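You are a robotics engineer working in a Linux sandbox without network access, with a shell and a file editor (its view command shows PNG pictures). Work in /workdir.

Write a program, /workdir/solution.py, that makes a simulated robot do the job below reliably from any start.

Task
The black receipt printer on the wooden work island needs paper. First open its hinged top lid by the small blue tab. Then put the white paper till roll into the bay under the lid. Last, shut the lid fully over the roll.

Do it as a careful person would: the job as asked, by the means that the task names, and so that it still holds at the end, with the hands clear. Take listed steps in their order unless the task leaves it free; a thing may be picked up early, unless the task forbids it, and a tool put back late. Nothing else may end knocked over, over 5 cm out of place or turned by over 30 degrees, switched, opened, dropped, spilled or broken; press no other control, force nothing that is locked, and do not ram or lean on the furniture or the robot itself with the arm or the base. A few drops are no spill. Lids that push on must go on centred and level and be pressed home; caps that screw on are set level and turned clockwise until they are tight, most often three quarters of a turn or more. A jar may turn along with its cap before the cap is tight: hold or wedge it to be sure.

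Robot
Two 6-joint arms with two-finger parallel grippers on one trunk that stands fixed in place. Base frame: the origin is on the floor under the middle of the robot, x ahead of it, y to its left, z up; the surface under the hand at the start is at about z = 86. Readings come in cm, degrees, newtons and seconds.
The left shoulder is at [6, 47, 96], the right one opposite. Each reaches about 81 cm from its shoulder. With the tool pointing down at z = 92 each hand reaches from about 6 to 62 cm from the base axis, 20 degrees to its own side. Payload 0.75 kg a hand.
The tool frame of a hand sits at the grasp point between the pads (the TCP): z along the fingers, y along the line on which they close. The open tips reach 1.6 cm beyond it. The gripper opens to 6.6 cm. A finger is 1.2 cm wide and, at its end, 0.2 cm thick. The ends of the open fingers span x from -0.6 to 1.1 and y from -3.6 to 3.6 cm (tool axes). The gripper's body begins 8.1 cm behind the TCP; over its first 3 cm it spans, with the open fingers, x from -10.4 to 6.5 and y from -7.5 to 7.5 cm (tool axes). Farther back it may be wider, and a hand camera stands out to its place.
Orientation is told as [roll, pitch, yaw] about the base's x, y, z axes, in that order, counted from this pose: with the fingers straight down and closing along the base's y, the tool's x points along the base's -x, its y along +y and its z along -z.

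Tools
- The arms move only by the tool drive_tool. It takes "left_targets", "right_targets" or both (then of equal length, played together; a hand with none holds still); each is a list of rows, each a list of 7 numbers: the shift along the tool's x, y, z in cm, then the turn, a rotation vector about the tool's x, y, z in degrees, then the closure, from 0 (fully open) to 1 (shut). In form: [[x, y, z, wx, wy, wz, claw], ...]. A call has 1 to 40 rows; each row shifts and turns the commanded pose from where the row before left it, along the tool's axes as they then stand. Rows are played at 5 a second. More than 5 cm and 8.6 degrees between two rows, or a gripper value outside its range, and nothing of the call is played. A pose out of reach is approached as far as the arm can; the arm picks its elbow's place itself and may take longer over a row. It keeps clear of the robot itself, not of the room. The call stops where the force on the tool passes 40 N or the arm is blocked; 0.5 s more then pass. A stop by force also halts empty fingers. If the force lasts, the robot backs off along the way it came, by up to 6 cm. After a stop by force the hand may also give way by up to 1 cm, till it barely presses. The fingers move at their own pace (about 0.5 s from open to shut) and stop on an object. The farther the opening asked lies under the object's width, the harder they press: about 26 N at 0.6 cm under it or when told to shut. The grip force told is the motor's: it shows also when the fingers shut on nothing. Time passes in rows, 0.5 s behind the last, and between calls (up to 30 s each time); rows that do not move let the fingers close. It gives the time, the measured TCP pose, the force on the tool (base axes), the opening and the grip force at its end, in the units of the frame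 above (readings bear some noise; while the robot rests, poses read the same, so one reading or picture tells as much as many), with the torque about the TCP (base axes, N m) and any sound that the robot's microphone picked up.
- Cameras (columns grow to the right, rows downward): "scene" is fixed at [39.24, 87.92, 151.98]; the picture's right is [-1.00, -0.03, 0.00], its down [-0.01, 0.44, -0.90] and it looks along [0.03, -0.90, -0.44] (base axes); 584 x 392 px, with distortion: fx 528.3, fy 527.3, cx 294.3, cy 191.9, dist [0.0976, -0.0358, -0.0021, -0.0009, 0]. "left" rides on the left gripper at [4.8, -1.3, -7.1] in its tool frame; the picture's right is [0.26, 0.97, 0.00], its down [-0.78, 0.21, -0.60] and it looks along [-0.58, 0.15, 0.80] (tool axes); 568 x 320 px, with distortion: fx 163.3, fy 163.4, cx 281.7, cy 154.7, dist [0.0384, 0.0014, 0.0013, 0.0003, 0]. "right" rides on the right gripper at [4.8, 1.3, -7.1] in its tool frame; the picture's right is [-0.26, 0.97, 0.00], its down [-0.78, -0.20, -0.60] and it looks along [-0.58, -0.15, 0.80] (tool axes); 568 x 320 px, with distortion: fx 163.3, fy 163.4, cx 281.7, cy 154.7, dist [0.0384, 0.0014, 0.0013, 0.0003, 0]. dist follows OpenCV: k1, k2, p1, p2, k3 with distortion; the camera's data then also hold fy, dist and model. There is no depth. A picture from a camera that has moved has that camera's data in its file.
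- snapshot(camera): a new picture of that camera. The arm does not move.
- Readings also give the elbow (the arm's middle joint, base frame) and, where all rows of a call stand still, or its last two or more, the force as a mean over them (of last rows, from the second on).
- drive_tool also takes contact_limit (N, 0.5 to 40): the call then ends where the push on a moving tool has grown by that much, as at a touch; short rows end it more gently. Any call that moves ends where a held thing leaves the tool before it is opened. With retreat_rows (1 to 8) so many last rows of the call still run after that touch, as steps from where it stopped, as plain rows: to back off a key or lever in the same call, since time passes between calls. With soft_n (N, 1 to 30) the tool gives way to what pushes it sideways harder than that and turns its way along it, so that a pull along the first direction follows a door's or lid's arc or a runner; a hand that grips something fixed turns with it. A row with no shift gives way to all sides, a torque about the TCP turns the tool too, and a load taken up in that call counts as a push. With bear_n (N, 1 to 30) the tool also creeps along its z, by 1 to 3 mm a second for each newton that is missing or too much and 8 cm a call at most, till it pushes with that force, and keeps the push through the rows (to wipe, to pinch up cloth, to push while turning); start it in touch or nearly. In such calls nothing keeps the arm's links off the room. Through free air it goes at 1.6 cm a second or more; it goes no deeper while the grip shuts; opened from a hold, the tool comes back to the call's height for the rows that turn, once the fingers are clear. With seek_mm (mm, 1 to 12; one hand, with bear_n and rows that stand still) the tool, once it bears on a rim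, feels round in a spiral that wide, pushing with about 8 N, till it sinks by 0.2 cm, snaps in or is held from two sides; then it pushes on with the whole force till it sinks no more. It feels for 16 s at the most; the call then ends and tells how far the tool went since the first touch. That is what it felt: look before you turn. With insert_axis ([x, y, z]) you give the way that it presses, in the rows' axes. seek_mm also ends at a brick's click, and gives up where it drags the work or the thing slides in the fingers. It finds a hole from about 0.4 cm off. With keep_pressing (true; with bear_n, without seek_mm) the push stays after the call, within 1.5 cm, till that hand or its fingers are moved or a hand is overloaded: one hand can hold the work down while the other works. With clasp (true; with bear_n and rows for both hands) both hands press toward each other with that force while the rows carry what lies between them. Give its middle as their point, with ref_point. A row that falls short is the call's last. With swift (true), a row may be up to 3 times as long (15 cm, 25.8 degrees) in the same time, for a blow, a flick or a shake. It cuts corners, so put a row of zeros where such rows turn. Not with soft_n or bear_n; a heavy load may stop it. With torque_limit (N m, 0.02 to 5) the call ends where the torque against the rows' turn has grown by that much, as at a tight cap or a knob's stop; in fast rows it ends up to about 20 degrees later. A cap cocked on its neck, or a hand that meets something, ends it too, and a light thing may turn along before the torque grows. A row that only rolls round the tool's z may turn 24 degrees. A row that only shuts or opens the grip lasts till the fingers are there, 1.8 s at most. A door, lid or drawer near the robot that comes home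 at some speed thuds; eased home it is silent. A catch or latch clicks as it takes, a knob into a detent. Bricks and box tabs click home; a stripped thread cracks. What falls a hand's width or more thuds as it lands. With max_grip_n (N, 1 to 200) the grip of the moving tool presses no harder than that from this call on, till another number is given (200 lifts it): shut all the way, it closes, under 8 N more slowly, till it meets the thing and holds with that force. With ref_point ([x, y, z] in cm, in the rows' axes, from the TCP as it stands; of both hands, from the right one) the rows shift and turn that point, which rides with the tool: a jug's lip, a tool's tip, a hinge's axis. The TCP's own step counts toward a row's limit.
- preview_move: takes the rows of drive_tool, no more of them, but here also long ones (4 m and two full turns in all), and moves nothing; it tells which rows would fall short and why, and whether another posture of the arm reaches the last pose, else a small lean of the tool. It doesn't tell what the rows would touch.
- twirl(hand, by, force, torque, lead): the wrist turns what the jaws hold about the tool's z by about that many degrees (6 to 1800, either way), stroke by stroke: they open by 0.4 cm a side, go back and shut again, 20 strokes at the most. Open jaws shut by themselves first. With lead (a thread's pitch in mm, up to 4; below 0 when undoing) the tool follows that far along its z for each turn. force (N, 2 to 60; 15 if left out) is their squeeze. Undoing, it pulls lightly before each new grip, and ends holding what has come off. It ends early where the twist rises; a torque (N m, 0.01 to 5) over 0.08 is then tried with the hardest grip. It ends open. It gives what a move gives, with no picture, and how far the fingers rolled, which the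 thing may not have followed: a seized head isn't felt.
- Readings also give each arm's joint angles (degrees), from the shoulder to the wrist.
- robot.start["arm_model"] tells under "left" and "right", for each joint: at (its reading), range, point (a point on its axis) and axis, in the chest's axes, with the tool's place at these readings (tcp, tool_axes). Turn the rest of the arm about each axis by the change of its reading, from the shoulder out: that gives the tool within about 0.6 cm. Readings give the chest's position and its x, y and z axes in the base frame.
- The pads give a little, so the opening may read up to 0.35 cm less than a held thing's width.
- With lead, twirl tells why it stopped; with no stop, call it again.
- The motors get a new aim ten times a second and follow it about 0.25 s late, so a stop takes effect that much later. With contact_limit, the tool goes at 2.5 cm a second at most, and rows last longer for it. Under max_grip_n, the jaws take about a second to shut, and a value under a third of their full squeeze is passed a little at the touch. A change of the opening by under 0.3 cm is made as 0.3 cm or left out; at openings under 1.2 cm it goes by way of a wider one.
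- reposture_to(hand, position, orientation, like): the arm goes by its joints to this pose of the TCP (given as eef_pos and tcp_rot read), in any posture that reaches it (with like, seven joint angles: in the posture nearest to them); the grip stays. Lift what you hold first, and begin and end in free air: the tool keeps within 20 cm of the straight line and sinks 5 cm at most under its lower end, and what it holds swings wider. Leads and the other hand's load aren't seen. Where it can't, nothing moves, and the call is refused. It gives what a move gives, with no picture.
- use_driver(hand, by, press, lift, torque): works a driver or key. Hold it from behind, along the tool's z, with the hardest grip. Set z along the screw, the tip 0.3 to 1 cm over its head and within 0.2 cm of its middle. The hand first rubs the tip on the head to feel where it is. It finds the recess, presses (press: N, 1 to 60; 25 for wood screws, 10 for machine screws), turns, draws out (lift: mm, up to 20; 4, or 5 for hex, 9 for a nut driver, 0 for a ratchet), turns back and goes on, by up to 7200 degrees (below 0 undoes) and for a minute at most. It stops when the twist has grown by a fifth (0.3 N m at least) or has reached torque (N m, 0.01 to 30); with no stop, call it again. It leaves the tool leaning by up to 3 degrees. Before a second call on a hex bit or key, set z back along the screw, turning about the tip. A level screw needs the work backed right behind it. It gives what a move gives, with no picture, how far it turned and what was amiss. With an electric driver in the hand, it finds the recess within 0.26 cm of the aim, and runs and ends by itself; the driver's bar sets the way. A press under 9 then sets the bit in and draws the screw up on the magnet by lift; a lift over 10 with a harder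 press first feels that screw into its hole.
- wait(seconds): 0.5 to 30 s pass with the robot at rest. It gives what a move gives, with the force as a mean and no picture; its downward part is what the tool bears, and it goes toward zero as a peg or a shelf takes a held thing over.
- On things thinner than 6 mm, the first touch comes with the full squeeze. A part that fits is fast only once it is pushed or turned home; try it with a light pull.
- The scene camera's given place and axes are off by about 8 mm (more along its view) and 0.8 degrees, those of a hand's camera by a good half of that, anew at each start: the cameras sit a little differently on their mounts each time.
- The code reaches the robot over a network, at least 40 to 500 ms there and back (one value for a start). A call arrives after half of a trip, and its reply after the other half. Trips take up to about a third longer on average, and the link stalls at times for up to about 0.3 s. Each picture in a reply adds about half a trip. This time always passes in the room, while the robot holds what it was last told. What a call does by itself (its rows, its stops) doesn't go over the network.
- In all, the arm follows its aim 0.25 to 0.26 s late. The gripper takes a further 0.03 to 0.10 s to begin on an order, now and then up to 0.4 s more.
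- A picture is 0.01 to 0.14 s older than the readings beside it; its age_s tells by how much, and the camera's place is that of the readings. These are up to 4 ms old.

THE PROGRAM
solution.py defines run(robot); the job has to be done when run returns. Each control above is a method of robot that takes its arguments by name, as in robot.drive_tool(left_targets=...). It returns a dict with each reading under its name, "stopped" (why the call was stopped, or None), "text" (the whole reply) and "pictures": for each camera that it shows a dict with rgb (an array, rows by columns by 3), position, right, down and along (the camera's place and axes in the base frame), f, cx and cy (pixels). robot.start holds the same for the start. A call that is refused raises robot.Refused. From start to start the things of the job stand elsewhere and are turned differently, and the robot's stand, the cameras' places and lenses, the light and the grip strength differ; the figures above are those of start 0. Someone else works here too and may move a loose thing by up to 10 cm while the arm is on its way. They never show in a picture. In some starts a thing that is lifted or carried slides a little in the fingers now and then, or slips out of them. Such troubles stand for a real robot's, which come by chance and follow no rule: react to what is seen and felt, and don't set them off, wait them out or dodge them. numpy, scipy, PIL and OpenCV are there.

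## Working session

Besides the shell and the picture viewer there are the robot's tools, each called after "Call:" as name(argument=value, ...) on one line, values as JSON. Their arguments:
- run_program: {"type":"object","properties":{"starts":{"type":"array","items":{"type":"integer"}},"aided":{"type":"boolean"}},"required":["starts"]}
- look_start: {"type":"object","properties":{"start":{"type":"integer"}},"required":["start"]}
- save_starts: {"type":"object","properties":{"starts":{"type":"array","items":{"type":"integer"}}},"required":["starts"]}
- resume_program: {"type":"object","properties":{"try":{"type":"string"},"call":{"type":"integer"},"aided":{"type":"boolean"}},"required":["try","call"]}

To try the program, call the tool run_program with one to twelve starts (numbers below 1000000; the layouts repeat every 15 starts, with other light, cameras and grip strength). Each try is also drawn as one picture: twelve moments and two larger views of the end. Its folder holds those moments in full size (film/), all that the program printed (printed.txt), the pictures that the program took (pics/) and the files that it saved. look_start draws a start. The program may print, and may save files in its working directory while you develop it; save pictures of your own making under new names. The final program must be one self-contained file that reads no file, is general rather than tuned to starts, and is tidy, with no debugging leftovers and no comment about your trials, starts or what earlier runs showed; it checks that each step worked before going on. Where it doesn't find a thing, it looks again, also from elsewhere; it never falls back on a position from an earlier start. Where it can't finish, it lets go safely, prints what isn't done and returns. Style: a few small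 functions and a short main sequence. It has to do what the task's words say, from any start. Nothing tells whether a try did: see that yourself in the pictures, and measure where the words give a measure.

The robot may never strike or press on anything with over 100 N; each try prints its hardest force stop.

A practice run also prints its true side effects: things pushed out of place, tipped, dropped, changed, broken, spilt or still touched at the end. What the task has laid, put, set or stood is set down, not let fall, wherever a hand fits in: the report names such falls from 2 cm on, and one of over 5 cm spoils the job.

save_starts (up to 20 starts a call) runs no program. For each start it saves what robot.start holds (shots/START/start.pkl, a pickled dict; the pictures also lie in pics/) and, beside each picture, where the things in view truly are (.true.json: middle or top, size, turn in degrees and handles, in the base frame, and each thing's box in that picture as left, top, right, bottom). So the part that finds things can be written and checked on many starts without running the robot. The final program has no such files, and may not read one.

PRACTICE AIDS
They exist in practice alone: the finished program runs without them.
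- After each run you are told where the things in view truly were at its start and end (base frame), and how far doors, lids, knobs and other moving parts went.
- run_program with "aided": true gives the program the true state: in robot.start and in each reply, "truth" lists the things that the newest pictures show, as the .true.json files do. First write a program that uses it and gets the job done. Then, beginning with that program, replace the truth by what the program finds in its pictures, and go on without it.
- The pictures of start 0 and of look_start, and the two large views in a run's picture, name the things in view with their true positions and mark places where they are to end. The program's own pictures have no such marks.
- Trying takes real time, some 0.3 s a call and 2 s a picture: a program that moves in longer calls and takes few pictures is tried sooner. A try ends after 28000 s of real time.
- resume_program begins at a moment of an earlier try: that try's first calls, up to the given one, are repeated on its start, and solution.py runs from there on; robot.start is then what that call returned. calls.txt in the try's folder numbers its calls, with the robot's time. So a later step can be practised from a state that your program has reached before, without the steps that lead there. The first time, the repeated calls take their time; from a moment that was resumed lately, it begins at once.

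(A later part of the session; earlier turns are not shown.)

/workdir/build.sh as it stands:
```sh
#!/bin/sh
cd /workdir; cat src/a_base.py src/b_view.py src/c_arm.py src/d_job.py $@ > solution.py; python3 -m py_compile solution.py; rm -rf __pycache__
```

```bash
cd /workdir && ./build.sh && wc -l solution.py && cat src/a_base.py src/b_view.py
```

```text
960 solution.py
"""Load the receipt printer: lift its lid by the blue tab, put the till roll in, press the lid shut.

Lengths are in cm and angles in degrees. Places on the printer are given in its own frame: the
origin is the middle of the lid's hinge, x points from the tab to the hinge and z is up.
"""
from dataclasses import dataclass, replace
from itertools import product

import cv2
import numpy as np
from scipy.ndimage import map_coordinates
from scipy.spatial.transform import Rotation

X, Y, Z = np.eye(3)
DOWN = np.diag([-1.0, 1.0, -1.0])

# The arms: link lengths, the wrist's distance from the shoulder, the fingers' ends in the tool frame.
UPPER_ARM, FOREARM, HAND = 30.58, 30.0, 20.0
REACH = 57.0
FINGERTIP = np.array([0.33, 0.0, 1.6])
LEFT_TIP = FINGERTIP + 3.3 * Y
HOME, HOME_JOINTS = np.array([24.0, 0.0, 20.0]), [0, -19, 0, 91, 0, 109, 0]

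# The printer as rounded boxes (low corner, high corner, edge radius), and the roll.
PARTS = {
    "body": ((-15.1, -6.5, -9.15), (-0.1, 6.5, -0.5), 0.75),
    "tray": ((-28.65, -5.0, -9.1), (-14.5, 5.0, -7.1), 0.3),
    "keypad": ((-14.05, -10.5, -9.1), (-4.05, -6.0, -4.1), 0.3),
    "lid": ((-15.1, -6.5, -0.35), (-0.1, 6.5, 0.75), 0.3),
    "tab": ((-17.2, -2.55, -0.1), (-15.1, 2.55, 0.7), 0.2),
    "display": ((-15.16, -3.0, -4.02), (-15.1, 3.0, -2.02), 0.01),
}
WALLS = (((-15.1, -6.5, -9.15), (-13.6, 6.5, -0.5)), ((-1.6, -6.5, -9.15), (-0.1, 6.5, -0.5)),
         ((-15.1, 5.0, -9.15), (-0.1, 6.5, -0.5)), ((-15.1, -6.5, -9.15), (-0.1, -5.0, -0.5)))
LID_AND_TAB = ((-18.5, -6.5, -1.0), (-0.1, 6.5, 1.5))
TAB, DISPLAY = np.array([-16.15, 0.0, 0.4]), np.array([-15.1, 0.0, -3.0])
BAY, RELAY = np.array([-7.6, 0.0, -5.0]), np.array([-24.0, -11.5, -6.5])
HINGE_HEIGHT, TABLE_HEIGHT = 9.4, 86.0
WIDE_OPEN, HALF_OPEN = 85, 62
LID_ANGLES = (0, 92, 75, 60, 45, 30, 15)
ROLL_RADIUS, CORE_RADIUS, ROLL_LENGTH = 3.1, 0.55, 5.7

DARK, BLUE, GREEN, WHITE = range(4)
WOOD_COLOUR = np.array([1.2, 1.0, 0.77])
GOOD_FIT, GOOD_ROLL_FIT = 0.55, 0.66


class Failed(Exception):
    """A step that could not be done."""


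def unit(vector):
    return np.asarray(vector) / np.linalg.norm(vector, axis=-1, keepdims=True)


def turn(vector):
    return Rotation.from_rotvec(np.radians(vector)).as_matrix()


def turn_vector(axes):
    return np.degrees(Rotation.from_matrix(axes).as_rotvec())


def bearing(vector):
    return np.degrees(np.arctan2(vector[1], vector[0]))


@dataclass
class Thing:
    """A rigid pose, with the lid's angle for the printer and how well a picture bore it out."""
    place: np.ndarray
    axes: np.ndarray
    lid: float = 0.0
    score: float = 0.0

    def at(self, local):
        return self.place + np.asarray(local) @ self.axes.T

    def local(self, point):
        return (point - self.place) @ self.axes

    def on_lid(self, local, angle):
        return self.at(turn(angle * Y) @ local)

    def holds(self, other):
        """Another thing's pose in this one's frame."""
        return Thing(self.local(other.place), self.axes.T @ other.axes)

    def carries(self, other):
        """The pose of a thing that is given in this one's frame."""
        return Thing(self.at(other.place), self.axes @ other.axes)

    def moved(self, step, pivot):
        spin = turn(step[3:6])
        place = pivot + spin @ (self.place - pivot) + step[:3]
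        return Thing(place, spin @ self.axes, self.lid + step[6])

    def levelled(self):
        return replace(self, axes=turn(bearing(self.axes[:, 0]) * Z))


# ---------------------------------------------------------------- seeing

def white_balanced(rgb):
    """Takes the colour cast out, going by the wood that fills much of every picture."""
    red, green, blue = np.moveaxis(rgb, 2, 0)
    wood = rgb[(red > 120) & (red < 250) & (red > green) & (green > blue) & (blue < 0.75 * red)]
    cast = np.median(wood / wood[:, 1:2], axis=0) / WOOD_COLOUR if len(wood) else np.ones(3)
    return rgb / np.clip(cast, 0.85, 1.15)


class View:
    """A picture, split into tones that rise outward across the edge of a thing of that tone."""

    def __init__(self, picture):
        self.place = np.array(picture["position"], float)
        self.axes = Rotation.from_matrix([picture["right"], picture["down"], picture["along"]]).as_matrix()
        self.lens = np.array([[picture["f"], 0, picture["cx"]],
                              [0, picture.get("fy", picture["f"]), picture["cy"]], [0, 0, 1]])
        self.distortion = np.array(picture.get("dist", np.zeros(5)), float)
        rgb = white_balanced(cv2.GaussianBlur(picture["rgb"].astype(np.float32), (0, 0), 0.7))
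        (red, green, blue), high, low = np.moveaxis(rgb, 2, 0), rgb.max(2), rgb.min(2)
        colour = 400 * (high - low) / (high + low + 30)
        not_blue = np.clip(700 * (red - blue) / (red + blue + 30), -130, -20)
        not_green = np.clip(400 * (np.maximum(red, blue) - green) / (high + green + 30), -110, -10)
        self.tones = np.array([(2 * high - low, not_blue, not_green, np.maximum(red, green) - 2 * blue),
                               (0.35 * colour, not_blue, not_green, 3 * (red - blue))])
        self.hidden = np.ones(red.shape, np.uint8)
        self.hidden[3:-3, 3:-3] = 0
        self.screens = []

    def pixels(self, points):
        seen = (np.reshape(points, (-1, 3)) - self.place) @ self.axes.T
        seen[:, 2] = np.maximum(seen[:, 2], 0.3 * np.hypot(seen[:, 0], seen[:, 1]))
        return cv2.projectPoints(seen, np.zeros(3), np.zeros(3), self.lens, self.distortion)[0][:, 0]

    def ray(self, pixel):
        flat = cv2.undistortPoints(np.array([[pixel]], float), self.lens, self.distortion)[0, 0]
        return unit(np.append(flat, 1.0)) @ self.axes

    def at_height(self, pixel, height):
        ray = self.ray(pixel)
        return self.place + ray * (height - self.place[2]) / min(ray[2], -0.02)

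    def hide(self, points):
        cv2.fillConvexPoly(self.hidden, cv2.convexHull(np.int32(self.pixels(points))), 1)

    def behind(self, printer):
        """From now on, leave out what the printer's walls and lid cover."""
        lid = Thing(printer.place, printer.axes @ turn(printer.lid * Y))
        self.screens = [(printer, box) for box in (*WALLS, PARTS["keypad"])] + [(lid, LID_AND_TAB)]
        return self

    def shows(self, points):
        free = map_coordinates(self.hidden, self.pixels(points).T[::-1], order=0, cval=1) == 0
        for frame, box in self.screens:
            free &= box_depth(box, frame.local(self.place), frame.local(points)) > 1
        return free

    def blobs(self, tone, below):
        """The middles of the largest patches where this tone is that low."""
        patches = np.uint8((self.tones[0, tone] < below) & (self.hidden == 0))
        _, _, stats, middles = cv2.connectedComponentsWithStats(patches)
        areas = stats[:, cv2.CC_STAT_AREA]
        return [middles[i] for i in np.argsort(-areas) if i > 0 and areas[i] >= 6][:40]

    def edges(self, tones, pixels, normals, reach):
        """How far along each normal the tone rises most steeply, and by how much it rises."""
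        offsets = np.arange(-reach - 1, reach + 1.01, 0.25)
        spots = pixels[:, None] + normals[:, None] * offsets[:, None]
        layers = np.broadcast_to(tones[:, None], spots.shape[:2])
        profiles = np.array([map_coordinates(stack, [layers, spots[..., 1], spots[..., 0]], order=1, mode="nearest")
                             for stack in self.tones])
        rise, offsets = (profiles[..., 8:] - profiles[..., :-8]).max(0), offsets[4:-4]
        best = (np.minimum(rise, 200) * (1 - 0.4 * (offsets / reach) ** 2)).argmax(1)
        return offsets[best], rise[np.arange(len(best)), best]


# An outline is an array of rows: point, outward direction, direction along the edge, tone, on the lid.

def line_outline(start, end, outward, tone, gap=1.0, hinged=False):
    count = max(1, int(np.linalg.norm(np.subtract(end, start)) / gap))
    points = np.linspace(start, end, 2 * count + 1)[1::2]
    rest = np.r_[outward, unit(np.subtract(end, start)), tone, hinged]
    return np.c_[points, np.tile(rest, (count, 1))]


def turned_outline(rows, axes):
    return np.c_[(rows[:, :9].reshape(-1, 3) @ axes.T).reshape(-1, 9), rows[:, 9:]]


def box_outline(box, eye, **style):
    low, high, radius = box
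    ends = np.array([np.add(low, radius), np.subtract(high, radius)])
    lines = []
    for along, corner, side in product(range(3), product((0, 1), repeat=2), (-1, 1)):
        across = [(along + 1) % 3, (along + 2) % 3]
        edge, outward = ends.copy(), np.zeros(3)
        edge[:, across] = ends[corner, across]
        u, v = (eye - edge[0])[across]
        angle = np.arctan2(v, u) + side * np.arccos(min(1.0, radius / np.hypot(u, v)))
        outward[across] = np.cos(angle), np.sin(angle)
        if np.all(outward[across] * np.subtract(corner, 0.5) >= 0):
            lines.append(line_outline(*(edge + radius * outward), outward, **style))
    return np.vstack(lines) if lines else np.zeros((0, 11))


def box_depth(box, eye, points):
    """Where the ray to each point enters the box: 1 at the point itself, infinite if it misses."""
    rays = points - eye + 1e-9
    first, second = (np.add(box[0], 0.1) - eye) / rays, (np.subtract(box[1], 0.1) - eye) / rays
    enter, leave = np.minimum(first, second).max(1), np.maximum(first, second).min(1)
    return np.where((enter < leave) & (leave > 0), enter, np.inf)


def printer_outline(eye, printer):
    """The black parts' edges against the room, and the edges of the tab and the display."""
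    frames = {name: turn(printer.lid * Y * (name in ("lid", "tab"))) for name in PARTS}
    outlines = []
    for name, box in PARTS.items():
        tone, near = {"tab": BLUE, "display": GREEN}.get(name, DARK), eye @ frames[name]
        gap = np.clip(0.04 * np.linalg.norm(near - np.clip(near, *box[:2])), 0.4, 1.0 if tone == DARK else 0.6)
        rows = box_outline(box, near, tone=tone, gap=gap, hinged=name in ("lid", "tab"))
        rows = turned_outline(rows, frames[name])
        for other in PARTS.keys() - {name, "display"}:
            for beyond in (0.0, 0.5):
                points = rows[:, :3] + beyond * rows[:, 3:6]
                depth = box_depth(PARTS[other], eye @ frames[other], points @ frames[other])
                rows = rows[depth > (1e6 if tone == DARK else 1.0)]
        outlines.append(rows)
    return np.vstack(outlines)


def roll_outline(eye, roll):
    """The two sides of a cylinder about z, its rims as far as they show, and the hole in its end.

    Where the end meets the side, the one that faces up more is the whiter.
    """
    half, facing = ROLL_LENGTH / 2, np.arctan2(eye[1], eye[0])
    flank = np.arccos(min(1.0, ROLL_RADIUS / np.hypot(eye[0], eye[1])))
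    rows = []
    for side in (-1, 1):
        out = np.array([np.cos(facing + side * flank), np.sin(facing + side * flank), 0.0])
        rows.append(line_outline(ROLL_RADIUS * out - half * Z, ROLL_RADIUS * out + half * Z, out, WHITE, 0.5))
        face_shows = side * eye[2] > half
        for index, angle in enumerate(np.linspace(-np.pi, np.pi, 36, endpoint=False)):
            out = np.array([np.cos(facing + angle), np.sin(facing + angle), 0.0])
            if face_shows or abs(angle) < flank:
                rim = (ROLL_RADIUS - 0.12) * out + side * (half - 0.05) * Z
                end_is_whiter = abs(angle) > flank or (side * Z - out) @ roll.axes[2] > 0
                rows.append(np.r_[rim, out if face_shows and end_is_whiter else side * Z, np.cross(Z, out), WHITE, 0])
            if face_shows and index % 3 == 0:
                rows.append(np.r_[CORE_RADIUS * out + side * half * Z, -out, np.cross(Z, out), WHITE, 0])
    return np.vstack(rows)


def finger_outline(eye, hand):
    """The edges of the two open fingers that the hand's camera sees, in the tool frame."""
    edges = [((-0.29, 3.34, 1.2), (-1.9, 3.75, -3.4), (-1, -0.3, 0), 0.35),
             ((0.1, 3.3, 1.6), (0.56, 3.3, 1.6), (0, -1, 0.3), 0.08),
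             ((0.92, 3.7, 1.1), (1.55, 4.94, -1.9), (1, 0, 1), 0.24)]
    return np.vstack([line_outline(*(np.array(edge[:3]) * [1, side, 1]), DARK, edge[3])
                      for edge in edges for side in (-1, 1)])


def match(view, outline, thing, pivot, reach):
    """For the outline's points in view: the miss to the nearest edge, its strength, the miss's slopes."""
    rows = turned_outline(outline(thing.local(view.place), thing), thing.axes)
    rows[:, :3] += thing.place
    if len(rows):
        rows = rows[view.shows(rows[:, :3])]
    if len(rows) < 20:
        return np.zeros(0), np.zeros(0), np.zeros((0, 7))
    points = rows[:, :3]
    pixels = view.pixels(points)

    def drift(direction):
        return (view.pixels(points + 0.01 * direction) - pixels) / 0.01

    normals = unit(drift(rows[:, 6:9]) + 1e-9)[:, ::-1] * [-1, 1]
    normals *= np.sign((normals * drift(rows[:, 3:6])).sum(1))[:, None]
    slide = np.array([(normals * drift(axis)).sum(1) for axis in (X, Y, Z)]).T
    swing = np.radians(np.cross(points - pivot, slide))
    hinge = np.radians(np.cross(points - thing.place, slide)) @ thing.axes[:, 1] * rows[:, 10]
    return *view.edges(rows[:, 9], pixels, normals, reach), np.c_[slide, swing, hinge]


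def fit(view, outline, guess, spread, pivot=None, reaches=(16, 12, 9, 7, 5, 4, 3)):
    """Move a thing till its outline lies on the picture's edges.

    spread tells how unsure the guess is in x, y, z, about x, y, z through the pivot, and in the
    lid's angle. The result's score is the share of the outline that found an edge.
    """
    pivot = guess.place if pivot is None else pivot
    stiffness, step = 1 / np.maximum(spread, 1e-3) ** 2, np.zeros(7)
    for reach in reaches:
        miss, strength, slopes = match(view, outline, guess.moved(step, pivot), pivot + step[:3], reach)
        change = np.zeros(7)
        for width in (reach, reach / 2, reach / 3, reach / 3):
            weights = (strength > 15) / (1 + ((miss - slopes @ change) / width) ** 2) / 4
            change = np.linalg.solve(slopes.T * weights @ slopes + np.diag(stiffness),
                                     slopes.T * weights @ miss - stiffness * step)
        step += change
    thing = guess.moved(step, pivot)
    miss, strength, slopes = match(view, outline, thing, pivot, 3.5)
    tolerance = 1.1 + 0.06 * np.linalg.norm(slopes[:, :3], axis=1)
    thing.score = np.sum((abs(miss) < tolerance) & (strength > 15)) / (len(miss) + 8)
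    return thing


def best_of(things, enough=1.0, least=GOOD_FIT):
    """The best fit, or None if none is good; the search ends at the first that is good enough."""
    best = None
    for thing in things:
        if thing and thing.score > (best.score if best else least):
            best = thing
            if best.score >= enough:
                break
    return best


def printer_guesses(view, lid):
    """Upright printers on the table with their tab on a blue patch of the picture."""
    tab = turn(lid * Y) @ TAB
    places = [view.at_height(pixel, TABLE_HEIGHT + HINGE_HEIGHT + tab[2]) for pixel in view.blobs(BLUE, -80)]
    for yaw, place in product((0, 20, -20, 40, -40, 60, -60), places):
        if 15 < place[0] < 85 and abs(place[1]) < 70:
            yield Thing(place - turn(yaw * Z) @ tab, turn(yaw * Z), lid)


def spot_printer(view, last):
    """The printer in a view from afar: about where it was last seen, else under any blue patch."""
    def with_any_lid(printer):
        return best_of(fit(view, printer_outline, replace(printer, lid=angle), [3, 3, 0, 0, 0, 10, 10])
                       for angle in LID_ANGLES)

    found = last and with_any_lid(last)
    if found and found.score > 0.7:
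        return found
    guesses = (guess for angle in LID_ANGLES for guess in printer_guesses(view, angle))
    rough = best_of((fit(view, printer_outline, guess, [3, 3, 1, 1, 1, 15, 5]) for guess in guesses), 0.78)
    return best_of([found, rough, rough and with_any_lid(rough)])


def aligned_guesses(view, printer):
    """The printer as expected, then with its tab or display on a patch of that colour, then to all sides."""
    yield printer
    for tone, mark in ((BLUE, printer.on_lid(TAB, printer.lid)), (GREEN, printer.at(DISPLAY))):
        distance = np.linalg.norm(mark - view.place)
        for pixel in view.blobs(tone, -60)[:4]:
            shift = view.place + distance * view.ray(pixel) - mark
            if np.linalg.norm(shift) < 0.35 * distance:
                spin = np.degrees(np.cross(mark - view.place, shift)) / distance ** 2
                yield printer.moved(np.r_[shift, 0, 0, 0, 0], view.place)
                yield printer.moved(np.r_[0, 0, 0, spin, 0], view.place)
    for axis, angle in product(view.axes[:2], (-7, 7)):
        yield printer.moved(np.r_[0, 0, 0, angle * axis, 0], view.place)


def roll_tops(view, table):
    """Where the tops of rolls on the table would be, going by the white patches of the picture."""
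    tops = []
    for pixel in (pixel for level in (-190, -150, -110, -80) for pixel in view.blobs(WHITE, level)[:8]):
        top = view.at_height(pixel, table + ROLL_LENGTH)
        if 27 < top[0] < 75 and abs(top[1]) < 60 and all(np.linalg.norm(top - other) > 0.7 for other in tops):
            tops.append(top)
    return tops


def roll_guesses(view, table, expected):
    """The roll as expected, then standing, lying or leaning under any white patch."""
    if expected:
        yield expected
    tops = roll_tops(view, table)
    for angle, ways in ((0, [0]), (90, range(0, 180, 30)), (25, range(0, 360, 90)), (60, range(0, 360, 90))):
        for top, way in product(tops, ways):
            axes = turn(way * Z) @ turn(angle * Y)
            yield Thing(top - ROLL_LENGTH / 2 * (axes[:, 2] if angle < 45 else Z), axes)


def fit_roll(view, guess):
    """A fit that counts only if it keeps near the guess's height and is very close or white on top."""
    tipped = not standing(guess)
    roll = fit(view, roll_outline, guess, [2, 2, 1, 6 * tipped, 6 * tipped, 20 * tipped, 0])
    top = roll.place + [turn(angle * Z) @ [1.5, 0, ROLL_LENGTH / 2] for angle in range(0, 360, 40)]
    tones = map_coordinates(view.tones[0, WHITE], view.pixels(top).T[::-1], order=0)[view.shows(top)]
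    white = np.sum(tones < (-120 if tipped else -70)) > 0.7 * len(tones)
    counts = abs(roll.place[2] - guess.place[2]) < 3.5 and (white or roll.score > 0.83)
    return replace(roll, score=counts * (roll.score - 0.03 * tipped))


def spot_roll(view, table, expected=None):
    return best_of((fit_roll(view, guess) for guess in roll_guesses(view, table, expected)), 0.8, GOOD_ROLL_FIT)


def lean(roll):
    return np.degrees(np.arccos(min(1.0, abs(roll.axes[2, 2]))))


def standing(roll):
    return lean(roll) < 10


def raised(roll):
    """How much higher than that of an upright roll its middle is, resting on a level floor."""
    angle = np.radians(lean(roll))
    return ROLL_RADIUS * np.sin(angle) - ROLL_LENGTH / 2 * (1 - np.cos(angle))
```

```bash
cd /workdir && cat src/c_arm.py src/d_job.py
```

```text
# ---------------------------------------------------------------- moving

def forearm_axes(joints):
    return turn(joints[0] * Z) @ turn((joints[1] + joints[2]) * Y)


def split_move(start, end, claw):
    """Rows of drive_tool from one tool pose to another."""
    shift, spin = end.place - start.place, turn_vector(start.axes.T @ end.axes)
    count = int(max(np.linalg.norm(shift) / 4.8, np.linalg.norm(spin) / 8.4)) + 1
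    return [[*(shift / count @ start.axes @ turn(spin * i / count)), *(spin / count), claw] for i in range(count)]


class Arm:
    """One arm, led by goals: the TCP's place, then the tool's swing, tilt and roll.

    With these three at zero the tool points down; tilt leans it away from the shoulder and swing
    turns it out of the arm's plane. Two errors are made up for: the joints trail their command
    by their friction, and the true hand is turned and shifted against its readings.
    """

    def __init__(self, robot, side):
        self.robot, self.side, self.reply, self.other = robot, side, robot.start, None
        self.shoulder = np.array([6.0, 47.0 if side == "left" else -47.0, 96.0])
        self.claw, self.clicked, self.load = 0.0, False, None
        self.skew, self.shift, self.lens_shift = np.zeros((3, 3))
        self.finger_score = GOOD_FIT
        self.extra_lag = np.zeros((2, 3))
        self.path = [np.zeros(6)]
        self.restart(self.reading())

    def restart(self, command):
        """Go on from a commanded pose that the robot has set, with the angles of the nearest goal."""
        self.command, self.resting = command, self.joints(command)
        self.heading, self.droop = np.zeros((2, 3))
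        place = command.place + self.shift
        self.goal = np.r_[place, min(self.path, key=lambda goal: np.linalg.norm(goal[:3] - place))[3:]]

    def read(self, name):
        return self.reply[f"{self.side}_{name}"]

    def reading(self):
        axes = Rotation.from_euler("xyz", self.read("tcp_rot"), degrees=True).as_matrix() @ DOWN
        return Thing(np.array(self.read("eef_pos"), float), axes)

    def tool(self):
        """Where the hand truly is."""
        read = self.reading()
        return Thing(read.place + self.shift, self.skewing(read) @ read.axes)

    def joints(self, tool):
        """The waist, shoulder and elbow angles that go with a tool pose."""
        wrist = tool.at(-HAND * Z) - self.shoulder
        cosine = (wrist @ wrist - UPPER_ARM ** 2 - FOREARM ** 2) / (2 * UPPER_ARM * FOREARM)
        elbow = np.arccos(np.clip(cosine, -1, 1))
        inner = np.arctan2(FOREARM * np.sin(elbow), UPPER_ARM + FOREARM * np.cos(elbow))
        return np.r_[bearing(wrist), np.degrees([np.arctan2(np.hypot(*wrist[:2]), wrist[2]) - inner, elbow])]

    def wrist(self, joints):
        upper = turn(joints[0] * Z) @ turn(joints[1] * Y)
        return self.shoulder + UPPER_ARM * upper[:, 2] + FOREARM * forearm_axes(joints)[:, 2]

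    def wrist_axes(self, tool):
        """The axes of the three wrist joints at a tool pose, in the posture nearest to the present one."""
        _, across, along = forearm_axes(self.joints(tool)).T
        pitch, present = np.cross(along, tool.axes[:, 2]), turn(-self.read("joint angles")[4] * along) @ across
        return np.c_[along, unit(pitch * np.sign(pitch @ present) + 0.1 * present), tool.axes[:, 2]]

    def skewing(self, tool):
        return turn(self.wrist_axes(tool) @ self.skew)

    def facing(self, place):
        return bearing(place - self.shift - self.shoulder)

    def axes_for(self, goal):
        swing, tilt, roll = goal[3:]
        return turn((self.facing(goal[:3]) + swing) * Z) @ turn(-tilt * Y) @ DOWN @ turn(roll * Z)

    def reading_for(self, goal):
        """What the arm must read at a goal. The skew is left in where the wrist is nearly straight."""
        axes = self.axes_for(goal)
        tool = Thing(goal[:3] - self.shift, axes)
        along, _, tip = self.wrist_axes(tool).T
        share = np.clip(3 * np.linalg.norm(np.cross(along, tip)) - 0.7, 0, 1)
        for _ in range(3):
            tool.axes = turn(-share * self.wrist_axes(tool) @ self.skew) @ axes
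        return tool

    def stretch(self, goal):
        return np.linalg.norm(self.reading_for(goal).at(-HAND * Z) - self.shoulder)

    def pose(self, place, tilt, swing=0.0, roll=0.0, point=np.zeros(3)):
        """The goal that puts a point of the tool at a place, with more tilt if the reach needs it."""
        goal = np.r_[place, swing, tilt, roll]
        for _ in range(12):
            tool, before = self.reading_for(goal), goal.copy()
            goal[:3] = place - self.skewing(tool) @ tool.axes @ point
            goal[4] = np.clip(goal[4] + 3 * (self.stretch(goal) - REACH), tilt, max(tilt, 85))
            if np.allclose(goal, before, atol=0.03):
                break
        return goal

    def lag(self, joints, heading):
        """How far each joint trails its command when it last moved that way."""
        lever = np.hypot(*(self.wrist(joints) - self.shoulder)[:2])
        usual = np.where(heading > 0, [0.12, 1.4 - 0.028 * lever, 0.45], [-0.12, -0.047 * lever, -0.5])
        return abs(heading) * (usual + np.where(heading > 0, *self.extra_lag))

    def commands_for(self, goal):
        """The tool poses to command for the next goal on a path; joints that turn back take up their slack first."""
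        tool = self.reading_for(goal)
        joints = self.joints(replace(tool, place=tool.place - self.droop))
        change = joints - self.resting
        moving = (change * self.heading > 0) | (abs(change) > [0.07, 0.12, 0.2])
        heading = np.where(moving, np.sign(change), self.heading)
        stops = [self.resting] if np.any(heading != self.heading) else []
        self.resting, self.heading = np.where(moving, joints, self.resting), heading
        for stop in stops + [self.resting]:
            led = stop + self.lag(stop, heading)
            axes = forearm_axes(led) @ forearm_axes(joints).T @ tool.axes
            yield Thing(self.wrist(led) + HAND * axes[:, 2], axes)

    def drive(self, rows):
        for first in range(0, len(rows), 40):
            chunk = np.array(rows[first:first + 40], float).tolist()
            self.reply = self.other.reply = self.robot.drive_tool(**{f"{self.side}_targets": chunk})
            self.clicked |= "click" in self.reply["text"]
            if self.reply["stopped"]:
                self.other.restart(self.other.reading())
            if self.reply["stopped"] or "out of reach" in self.reply["text"]:
                self.restart(self.reading())
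                raise Failed(f"the {self.side} arm stopped: {self.reply['stopped'] or 'out of reach'}")

    def move(self, *goals, speed=2.5):
        """Go through the goals in straight lines, at that many cm a row."""
        rows, self.path = [], [self.goal]
        for goal in goals:
            gap = goal - self.goal
            count = int(max(np.linalg.norm(gap[:3]) / speed, np.linalg.norm(gap[3:]) / min(7, 6 * speed))) + 1
            for share in np.linspace(0, 1, count + 1)[1:]:
                self.path.append(self.goal + share * gap)
                for command in self.commands_for(self.path[-1]):
                    rows += split_move(self.command, command, self.claw)
                    self.command = command
            self.goal = goal
        self.drive(rows)

    def rise(self, height, speed=1.0):
        swing, tilt, roll = self.goal[3:]
        self.move(self.pose(self.goal[:3] + height * Z, tilt, swing, roll), speed=speed)

    def at_home(self):
        return np.linalg.norm(self.reading().place - self.shoulder - HOME) < 3

    def go_home(self):
        """From free air to a pose beside the work, out of the scene camera's way."""
        if self.at_home():
            return
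        place = self.shoulder + HOME
        self.reply = self.other.reply = self.robot.reposture_to(
            hand=self.side, position=place.tolist(), orientation=[0, 0, 0], like=HOME_JOINTS)
        self.path = [np.zeros(6)]
        self.restart(self.reading() if self.reply["stopped"] else Thing(place, DOWN))

    def settle(self, tolerance=0.18):
        """In free air, close in on the goal by the readings."""
        for _ in range(4):
            read, wanted = self.reading(), self.reading_for(self.goal)
            self.resting = self.joints(read)
            lag = self.joints(self.command) - self.resting
            surprise = np.clip(lag - self.lag(self.resting, self.heading), -0.6, 0.6)
            self.extra_lag += 0.8 * surprise * [self.heading > 0, self.heading < 0]
            self.droop = HAND * (read.axes - wanted.axes)[:, 2]
            if np.linalg.norm(read.place - wanted.place) < tolerance:
                break
            self.move(self.goal)

    def grip(self, claw):
        self.claw = claw
        self.drive([[0, 0, 0, 0, 0, 0, claw]] * 3)

    def holding(self):
        return 5.0 < self.read("opening") < 6.4 and self.read("grasp_force") > 3

    def look(self):
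        """A view from the hand's camera at its true place, with the fingers left out."""
        view, read = View(self.robot.snapshot(camera=self.side)["pictures"][self.side]), self.reading()
        view.place, view.axes = read.local(view.place), view.axes @ read.axes
        if self.read("opening") > 6.5:
            guess = Thing(-self.lens_shift, np.eye(3))
            fingers = fit(view, finger_outline, guess, [0.5, 0.5, 0.5, 0, 0, 0, 0])
            if fingers.score > self.finger_score:
                self.lens_shift, self.finger_score = -fingers.place, fingers.score
        view.place += self.lens_shift
        finger = np.array([(-0.6, -0.5, 2.1), (1.3, -0.5, 2.1), (1.3, 0.6, 2.1), (2.7, 2.3, -3.8),
                           (-1.7, -0.1, -4.0), (-2.3, 0.0, -6.5), (3.2, 3.2, -5.0)])
        for side in (-1, 1):
            view.hide((finger + Y * self.read("opening") / 2) * [1, side, 1])
        tool = self.tool()
        view.place, view.axes = tool.at(view.place), view.axes @ tool.axes.T
        return view

    def calibrate(self, view, seen, known):
        """Learn the hand's skew and shift from a thing of known pose and the pose it had in the view."""
        tool, axes = self.tool(), self.wrist_axes(self.reading())
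        spin, change = turn_vector(known.axes @ seen.axes.T), known.at(seen.local(tool.place)) - tool.place
        if np.linalg.norm(self.shift + change) > 6:
            self.skew, self.shift, self.goal = 0 * self.skew, 0 * self.shift, self.goal - np.r_[self.shift, 0, 0, 0]
            raise Failed("the printer is not where it was")
        self.skew = self.skew + np.linalg.solve(axes.T @ axes + 0.02 * np.eye(3), axes.T @ spin)
        self.shift, self.goal = self.shift + change, self.goal + np.r_[change, 0, 0, 0]
        view.place, view.axes = known.at(seen.local(view.place)), view.axes @ seen.axes @ known.axes.T


# ---------------------------------------------------------------- the job

class Job:
    def __init__(self, robot):
        self.robot = robot
        self.left, self.right = Arm(robot, "left"), Arm(robot, "right")
        self.left.other, self.right.other = self.right, self.left
        self.printer = self.printer_as_seen = None

    # Finding things

    def scene(self):
        return View(self.robot.snapshot(camera="scene")["pictures"]["scene"])

    def overviews(self):
        """The scene camera's view, then those of the hands from above the table."""
        yield self.scene()
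        for arm in (self.left, self.right):
            arm.move(arm.pose(arm.shoulder * [1, 0.45, 1] + [28, 0, 22], 10))
            view = arm.look()
            arm.go_home()
            yield view

    def find_printer(self):
        """Place the printer and its lid, with both hands at home."""
        for view in self.overviews():
            found = spot_printer(view, self.printer_as_seen)
            if found:
                self.printer_as_seen, self.printer = found, found.levelled()
                return view
        raise Failed("the printer is not found")

    def sight(self, arm, doubt=1.0, view=None):
        """Look at the printer from where the hand is, to learn the hand's true pose."""
        view, pivot = view or arm.look(), arm.tool().place
        spread = [doubt] * 3 + [2 * doubt] * 3 + [3]
        guesses = aligned_guesses(view, self.printer)
        seen = best_of((fit(view, printer_outline, guess, spread, pivot) for guess in guesses), 0.88)
        if seen:
            seen = best_of([seen, fit(view, printer_outline, seen, spread, pivot)])
            arm.calibrate(view, seen, self.printer)
            self.printer.lid = seen.lid
        return seen is not None

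    def survey(self, arm):
        side = np.sign(arm.shoulder[1])
        for x, y, z, tilt in ((-22, 4, 10, 20), (-28, 8, 12, 25), (-27, 14, 14, 20)):
            arm.move(arm.pose(self.printer.at([x, side * y, z]), tilt))
            if self.sight(arm, 2.5):
                return
        raise Failed(f"the {arm.side} hand's camera does not find the printer")

    def see_roll(self, view, expected=None):
        return spot_roll(view.behind(self.printer), self.printer.place[2] - HINGE_HEIGHT, expected)

    def look_for_roll(self, arm, spot):
        """Look at a spot from above and a little short of it."""
        short = spot - 9 * turn(arm.facing(spot) * Z) @ X
        arm.move(arm.pose(np.r_[short[:2], self.printer.place[2] + 8], 24))
        view = arm.look()
        self.sight(arm, 1.5, view)
        return self.see_roll(view)

    def find_roll(self, view):
        """The roll as a hand sees it: where the scene camera suggests, else in and around the printer."""
        hint = self.see_roll(view)
        spots = [self.printer.at(spot) for spot in (BAY, RELAY, (-18, -24, 0), (-22, 8, 0), (-28, -32, 0), (-8, -18, 0))]
        for spot in ([hint.place] if hint else []) + spots:
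            arm = min((self.left, self.right), key=lambda arm: np.linalg.norm(spot - arm.shoulder))
            arm.other.go_home()
            roll = self.look_for_roll(arm, spot)
            if roll:
                return roll
        raise Failed("the roll is not found")

    def in_bay(self, roll):
        return roll is not None and np.all(abs(self.printer.local(roll.place) - BAY) < [4.5, 3.5, 1.5])

    # Opening

    def open_lid(self):
        """The left hand lifts the tab with its lower finger while the right holds the printer down."""
        self.find_printer()
        if self.printer.lid < WIDE_OPEN:
            self.survey(self.right)
            self.right.go_home()
            self.survey(self.left)
            self.lift_tab(self.printer.lid if self.printer.lid > 6 else 0.0)
            self.go_home()
            self.find_printer()
        if self.printer.lid < WIDE_OPEN:
            raise Failed(f"the lid is open by {self.printer.lid:.0f} degrees only")

    def fork(self, local, angle):
        """The left hand on its side, with the lower fingertip at a point that turns with the lid."""
        tilt, swing = np.interp(angle, (0, 22, 90), (80, 94, 97)), np.interp(angle, (40, 90), (-20, -8))
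        return self.left.pose(self.printer.on_lid(local, angle), tilt, swing, -90, LEFT_TIP)

    def over_tray(self, height):
        return self.right.pose(self.printer.at([-25, -3, PARTS["tray"][1][2] + height]), 32, 0, 90, FINGERTIP)

    def lift_tab(self, start):
        left, right = self.left, self.right
        left.move(left.pose(self.printer.on_lid([-22, 12, 6], start / 2), 85, 0, -90, LEFT_TIP),
                  self.fork([-20, 7, 1], start))
        if not self.sight(left, 1.5):
            raise Failed("the tab is not seen from close by")
        right.claw = 1.0
        right.move(self.over_tray(12), self.over_tray(3))
        right.move(self.over_tray(-2.2), speed=0.8)
        left.move(self.fork([-18.8, 5, -1.5], start), speed=1.5)
        left.settle(0.3)
        left.move(self.fork([-15.9, -0.4, -1.5], start), speed=0.8)
        left.settle(0.35)
        arc = [self.fork([-15.9, -0.4, -0.1], angle) for angle in np.linspace(start, 90, 31)]
        left.move(*arc[:8], speed=0.45)
        left.move(*arc[8:], speed=1.0)
        left.move(left.pose(self.printer.at([-10, 7, 16]), 90, 0, -90, LEFT_TIP))
        right.move(self.over_tray(14))
        right.grip(0.0)

    # Loading

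    def load_roll(self):
        view = self.find_printer()
        if self.printer.lid < WIDE_OPEN - 4:
            self.open_lid()
        roll = self.find_roll(view)
        if not self.in_bay(roll):
            x, y, _ = self.printer.local(roll.place)
            if self.grip_goal(self.left, roll, 26)[4] > 42 or (x > -19.5 and y < -8):
                roll = self.relay(roll)
            self.insert(roll)
            if not self.in_bay(self.look_for_roll(self.left, self.printer.at(BAY))):
                raise Failed("the roll is not seen in the bay")
        self.go_home()

    def grip_goal(self, arm, roll, tilt, back=0.0, up=0.0):
        """The hand around the roll, across its middle or its ends. The left grips high, to get down into the bay."""
        axis = roll.axes[:, 2] * np.sign(roll.axes[2, 2] + 1e-9)
        across = (bearing(axis) - arm.facing(roll.place) + 90) % 180 - 90
        swing, spot = 0.0 if standing(roll) else across, roll.place + (1.15 if arm is self.left else -0.15) * axis
        if lean(roll) > 75:
            by_ends = abs(across) > 45
            swing, spot = across - 90 * np.sign(across) * by_ends, roll.place + (1.0 if by_ends else -0.5) * Z
        ahead = turn((arm.facing(roll.place) + swing) * Z) @ X
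        return arm.pose(spot + (0.4 - back) * ahead + up * Z, tilt, swing, point=FINGERTIP)

    def pick(self, arm, roll, tilt):
        """Close in on the roll, looking again at each stage, and grip it."""
        clear = 0.0 if standing(roll) else 4.2
        for up, speed, allowed in ((10, 2.5, 6), (5, 2.0, 3), (clear, 1.2, 2)):
            arm.move(self.grip_goal(arm, roll, tilt, 4, up), speed=speed)
            arm.settle(0.2 + up - clear)
            seen = self.see_roll(arm.look(), roll)
            if not seen or np.linalg.norm(seen.place - roll.place) > allowed or standing(seen) != standing(roll):
                raise Failed("the roll is not where it was")
            roll = seen
        arm.move(self.grip_goal(arm, roll, tilt, 3 if standing(roll) else 0, clear))
        arm.settle()
        arm.move(self.grip_goal(arm, roll, tilt), speed=0.5)
        arm.settle(0.3)
        arm.grip(1.0)
        arm.load = arm.tool().holds(roll)
        if not arm.holding():
            raise Failed("the grip missed the roll")

    def see_load(self, arm):
        """See how the roll now sits in the fingers. Gives the view with the roll left out."""
        if not arm.holding():
            raise Failed("the roll has slipped out")
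        view, guess = arm.look(), arm.tool().carries(arm.load)
        roll = best_of([fit(view, roll_outline, guess, [0.7, 0.7, 0.7, 5, 5, 5, 0])]) or guess
        arm.load = arm.tool().holds(roll)
        view.hide(roll.at(1.1 * roll_outline(roll.local(view.place), roll)[:, :3]))
        return view

    def set_down(self, arm, goal):
        arm.move(goal + np.r_[Z, 0, 0, 0], speed=0.8)
        arm.rise(-1.3, speed=0.3)
        arm.grip(0.0)
        arm.rise(9)

    def put_at_relay(self, arm):
        """Carry the roll at its height to the spot that both hands reach, and set it down there."""
        roll, tilt = arm.tool().carries(arm.load), arm.goal[4]
        spot = self.printer.at(RELAY + raised(roll) * Z)
        arm.move(arm.pose(np.r_[spot[:2], roll.place[2]], tilt, point=arm.load.place), speed=1.2)
        self.see_load(arm)
        roll = replace(arm.tool().carries(arm.load), place=spot)
        self.set_down(arm, arm.pose(spot, tilt, point=arm.load.place))
        return roll

    def relay(self, roll):
        """The right hand brings the roll into the left hand's reach."""
        self.left.go_home()
        self.pick(self.right, roll, 20)
        self.right.rise(1.2 if self.printer.local(roll.place)[1] < -9 else 3.5, speed=0.6)
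        self.put_at_relay(self.right)
        self.right.go_home()
        roll = self.look_for_roll(self.left, self.printer.at(RELAY))
        if not roll:
            raise Failed("the roll is not where it was put")
        return roll

    def insert(self, roll):
        """The left hand takes the roll over the tray and lowers it into the bay."""
        left, printer = self.left, self.printer
        seat = printer.at(BAY + ([-0.2, -1.0, 0] if standing(roll) else [0.2, -0.3, raised(roll)]))
        swing = bearing(printer.axes[:, 0]) - 38 - left.facing(seat)
        tilt = max(left.pose(seat + 1.15 * Z, 26, swing, point=FINGERTIP)[4], self.grip_goal(left, roll, 26)[4])

        def carry(place):
            return left.pose(place, tilt, swing, point=left.load.place)

        self.right.go_home()
        self.pick(left, roll, tilt)
        left.rise(3.5, speed=0.8)
        left.move(carry(printer.at([-21.5, -1.3, 3.8])), speed=1.2)
        self.sight(left, 0.7, self.see_load(left))
        left.move(carry(seat + 8.6 * Z), speed=1.2)
        left.settle()
        self.sight(left, 0.3, self.see_load(left))
        left.move(carry(seat + 4 * Z), speed=0.8)
        left.settle()
        self.see_load(left)
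        self.set_down(left, carry(seat))

    # Shutting

    def shut_lid(self):
        self.find_printer()
        if self.printer.lid > HALF_OPEN:
            self.tip_lid()
            self.find_printer()
        if self.printer.lid > HALF_OPEN:
            raise Failed("the lid has not come forward")
        self.press_lid()
        self.find_printer()
        if not self.left.clicked or self.printer.lid > 5:
            raise Failed("the catch has not taken")

    def tip_lid(self):
        """One finger of the left hand reaches behind the lid and draws it forward."""
        left, printer = self.left, self.printer

        def hook(angle, y, lift):
            place = printer.on_lid([-10.5, y, lift], angle)
            return left.pose(place, 80, bearing(printer.axes[:, 0]) - 55 - left.facing(place), 0, LEFT_TIP)

        left.move(left.pose(printer.at([-14, 13, 12]), 45, -25))
        self.sight(left)
        left.move(hook(printer.lid, 12.5, -2.3))
        left.settle(0.3)
        if not self.sight(left):
            raise Failed("the lid is not seen from close by")
        left.move(hook(printer.lid, 10.5, -0.7), speed=1.0)
        left.settle(0.3)
        left.move(hook(printer.lid, 4.6, 3.4), speed=1.0)
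        left.move(*(hook(angle, 4.6, 2.1) for angle in np.linspace(printer.lid - 5, 48, 6)), speed=1.0)
        left.move(hook(48, 4.6, 3.0), hook(48, 15, -2.0), speed=1.5)
        left.go_home()

    def press_lid(self):
        """The left hand's shut fingers push the lid down till the catch clicks."""
        left, printer = self.left, self.printer

        def push(angle, lift):
            share = angle / 50
            place = printer.on_lid([-13.8 + 1.3 * share, 1.5 + 1.5 * share, lift], angle)
            return left.pose(place, 35 + 20 * share, -15 * share, 0, FINGERTIP)

        start = max(printer.lid, 0) + 3
        left.move(left.pose(printer.at([-20, 12, 14]), 28))
        self.sight(left)
        left.claw, left.clicked = 1.0, False
        left.move(left.pose(printer.on_lid([-12.5, 12, 7], start), 55, -15, 0, FINGERTIP), push(start, 5))
        left.move(*(push(angle, 1.2) for angle in np.linspace(start, 0, 6)), speed=1.0)
        for lift in np.arange(0.5, -5, -0.7):
            if not left.clicked:
                left.move(push(0, lift), speed=0.35)
        left.move(push(0, 9))
        left.grip(0.0)
        left.go_home()

    # Trying again

    def go_home(self):
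        self.right.go_home()
        self.left.go_home()

    def withdraw(self, arm):
        """Take a hand out of whatever it was doing; a roll that it holds is put on the table."""
        if arm.holding():
            roll = self.printer.local(arm.tool().carries(arm.load).place)
            arm.rise(max(0.0, 3.8 - roll[2]) if arm is self.left else 2.5)
            if roll[0] > -20 and abs(roll[1]) < 9:
                arm.move(arm.goal + np.r_[(-21.5 - roll[0]) * self.printer.axes[:, 0], 0, 0, 0], speed=1.2)
            self.put_at_relay(arm)
        arm.move(arm.goal - np.r_[7 * arm.tool().axes[:, 2], 0, 0, 0], speed=1.0)
        arm.rise(max(0.0, TABLE_HEIGHT + 20 - arm.goal[2]), speed=2.0)
        arm.grip(0.0)

    def clear_up(self, arm):
        """Get a hand home and empty; it leaves its place only once it has drawn clear."""
        for _ in range(4):
            try:
                if not arm.at_home():
                    self.withdraw(arm)
                    arm.go_home()
                return True
            except (Failed, self.robot.Refused) as failure:
                print(f"While clearing up: {failure}")
        return False

    def attempt(self, step, tries):
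        for _ in range(tries):
            try:
                step()
                return True
            except (Failed, self.robot.Refused) as failure:
                print(f"{step.__name__}: {failure}")
                if not all([self.clear_up(self.left), self.clear_up(self.right)]):
                    break
        return False


def run(robot):
    job = Job(robot)
    if not job.attempt(job.open_lid, 4):
        print("Not done: the lid is not open, and the roll is not loaded.")
    elif not job.attempt(job.load_roll, 8):
        print("Not done: the roll is not in the bay, and the lid is not shut.")
    elif not job.attempt(job.shut_lid, 4):
        print("Not done: the roll is in the bay, but the lid is not shut.")
    else:
        print("The roll is in the bay and the lid is shut.")
```

```bash
cd /workdir && cat dev/drops.sh; sh dev/drops.sh 027 | cut -c1-200 | head -90; ls runs | tail -20
```

```text
for d in runs/$1_*; do echo $d $(grep -h "###" $d/log.txt) $(awk '/FAILED (test|.*left the tool)/{f=1} f&&/ scene #/{print $2, $(NF-2),$(NF-1),$NF; f=0}' $d/log.txt); done
runs/027_start118 ### DROP leg 2 row 10 of 13 #21 roll:[55.1, 4.6, 90.5]89
runs/027_start123 ### DROP leg 2 row 7 of 13 #12 roll:[34.9, -2.9, 88.8]0
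runs/027_start133 ### DROP leg 2 row 6 of 12 #11 roll:[46.4, 7.3, 91.2]91
runs/027_start138 ### DROP leg 2 row 11 of 13 #11 roll:[55.6, 4.8, 90.5]89
runs/027_start148 ### DROP leg 2 row 2 of 12 #11 roll:[44.6, 6.0, 90.9]1 #16 roll:[44.5, 5.1, 90.9]1
runs/027_start153 ### DROP leg 2 row 13 of 13 #11 roll:[56.3, 5.1, 90.3]1
023_start36
023_start48
023_start63
023_start73
023_start78
023_start88
024_start103
024_start108
024_start36
024_start51
024_start88
024_start93
025_start88
026_start36
027_start118
027_start123
027_start133
027_start138
027_start148
027_start153
```

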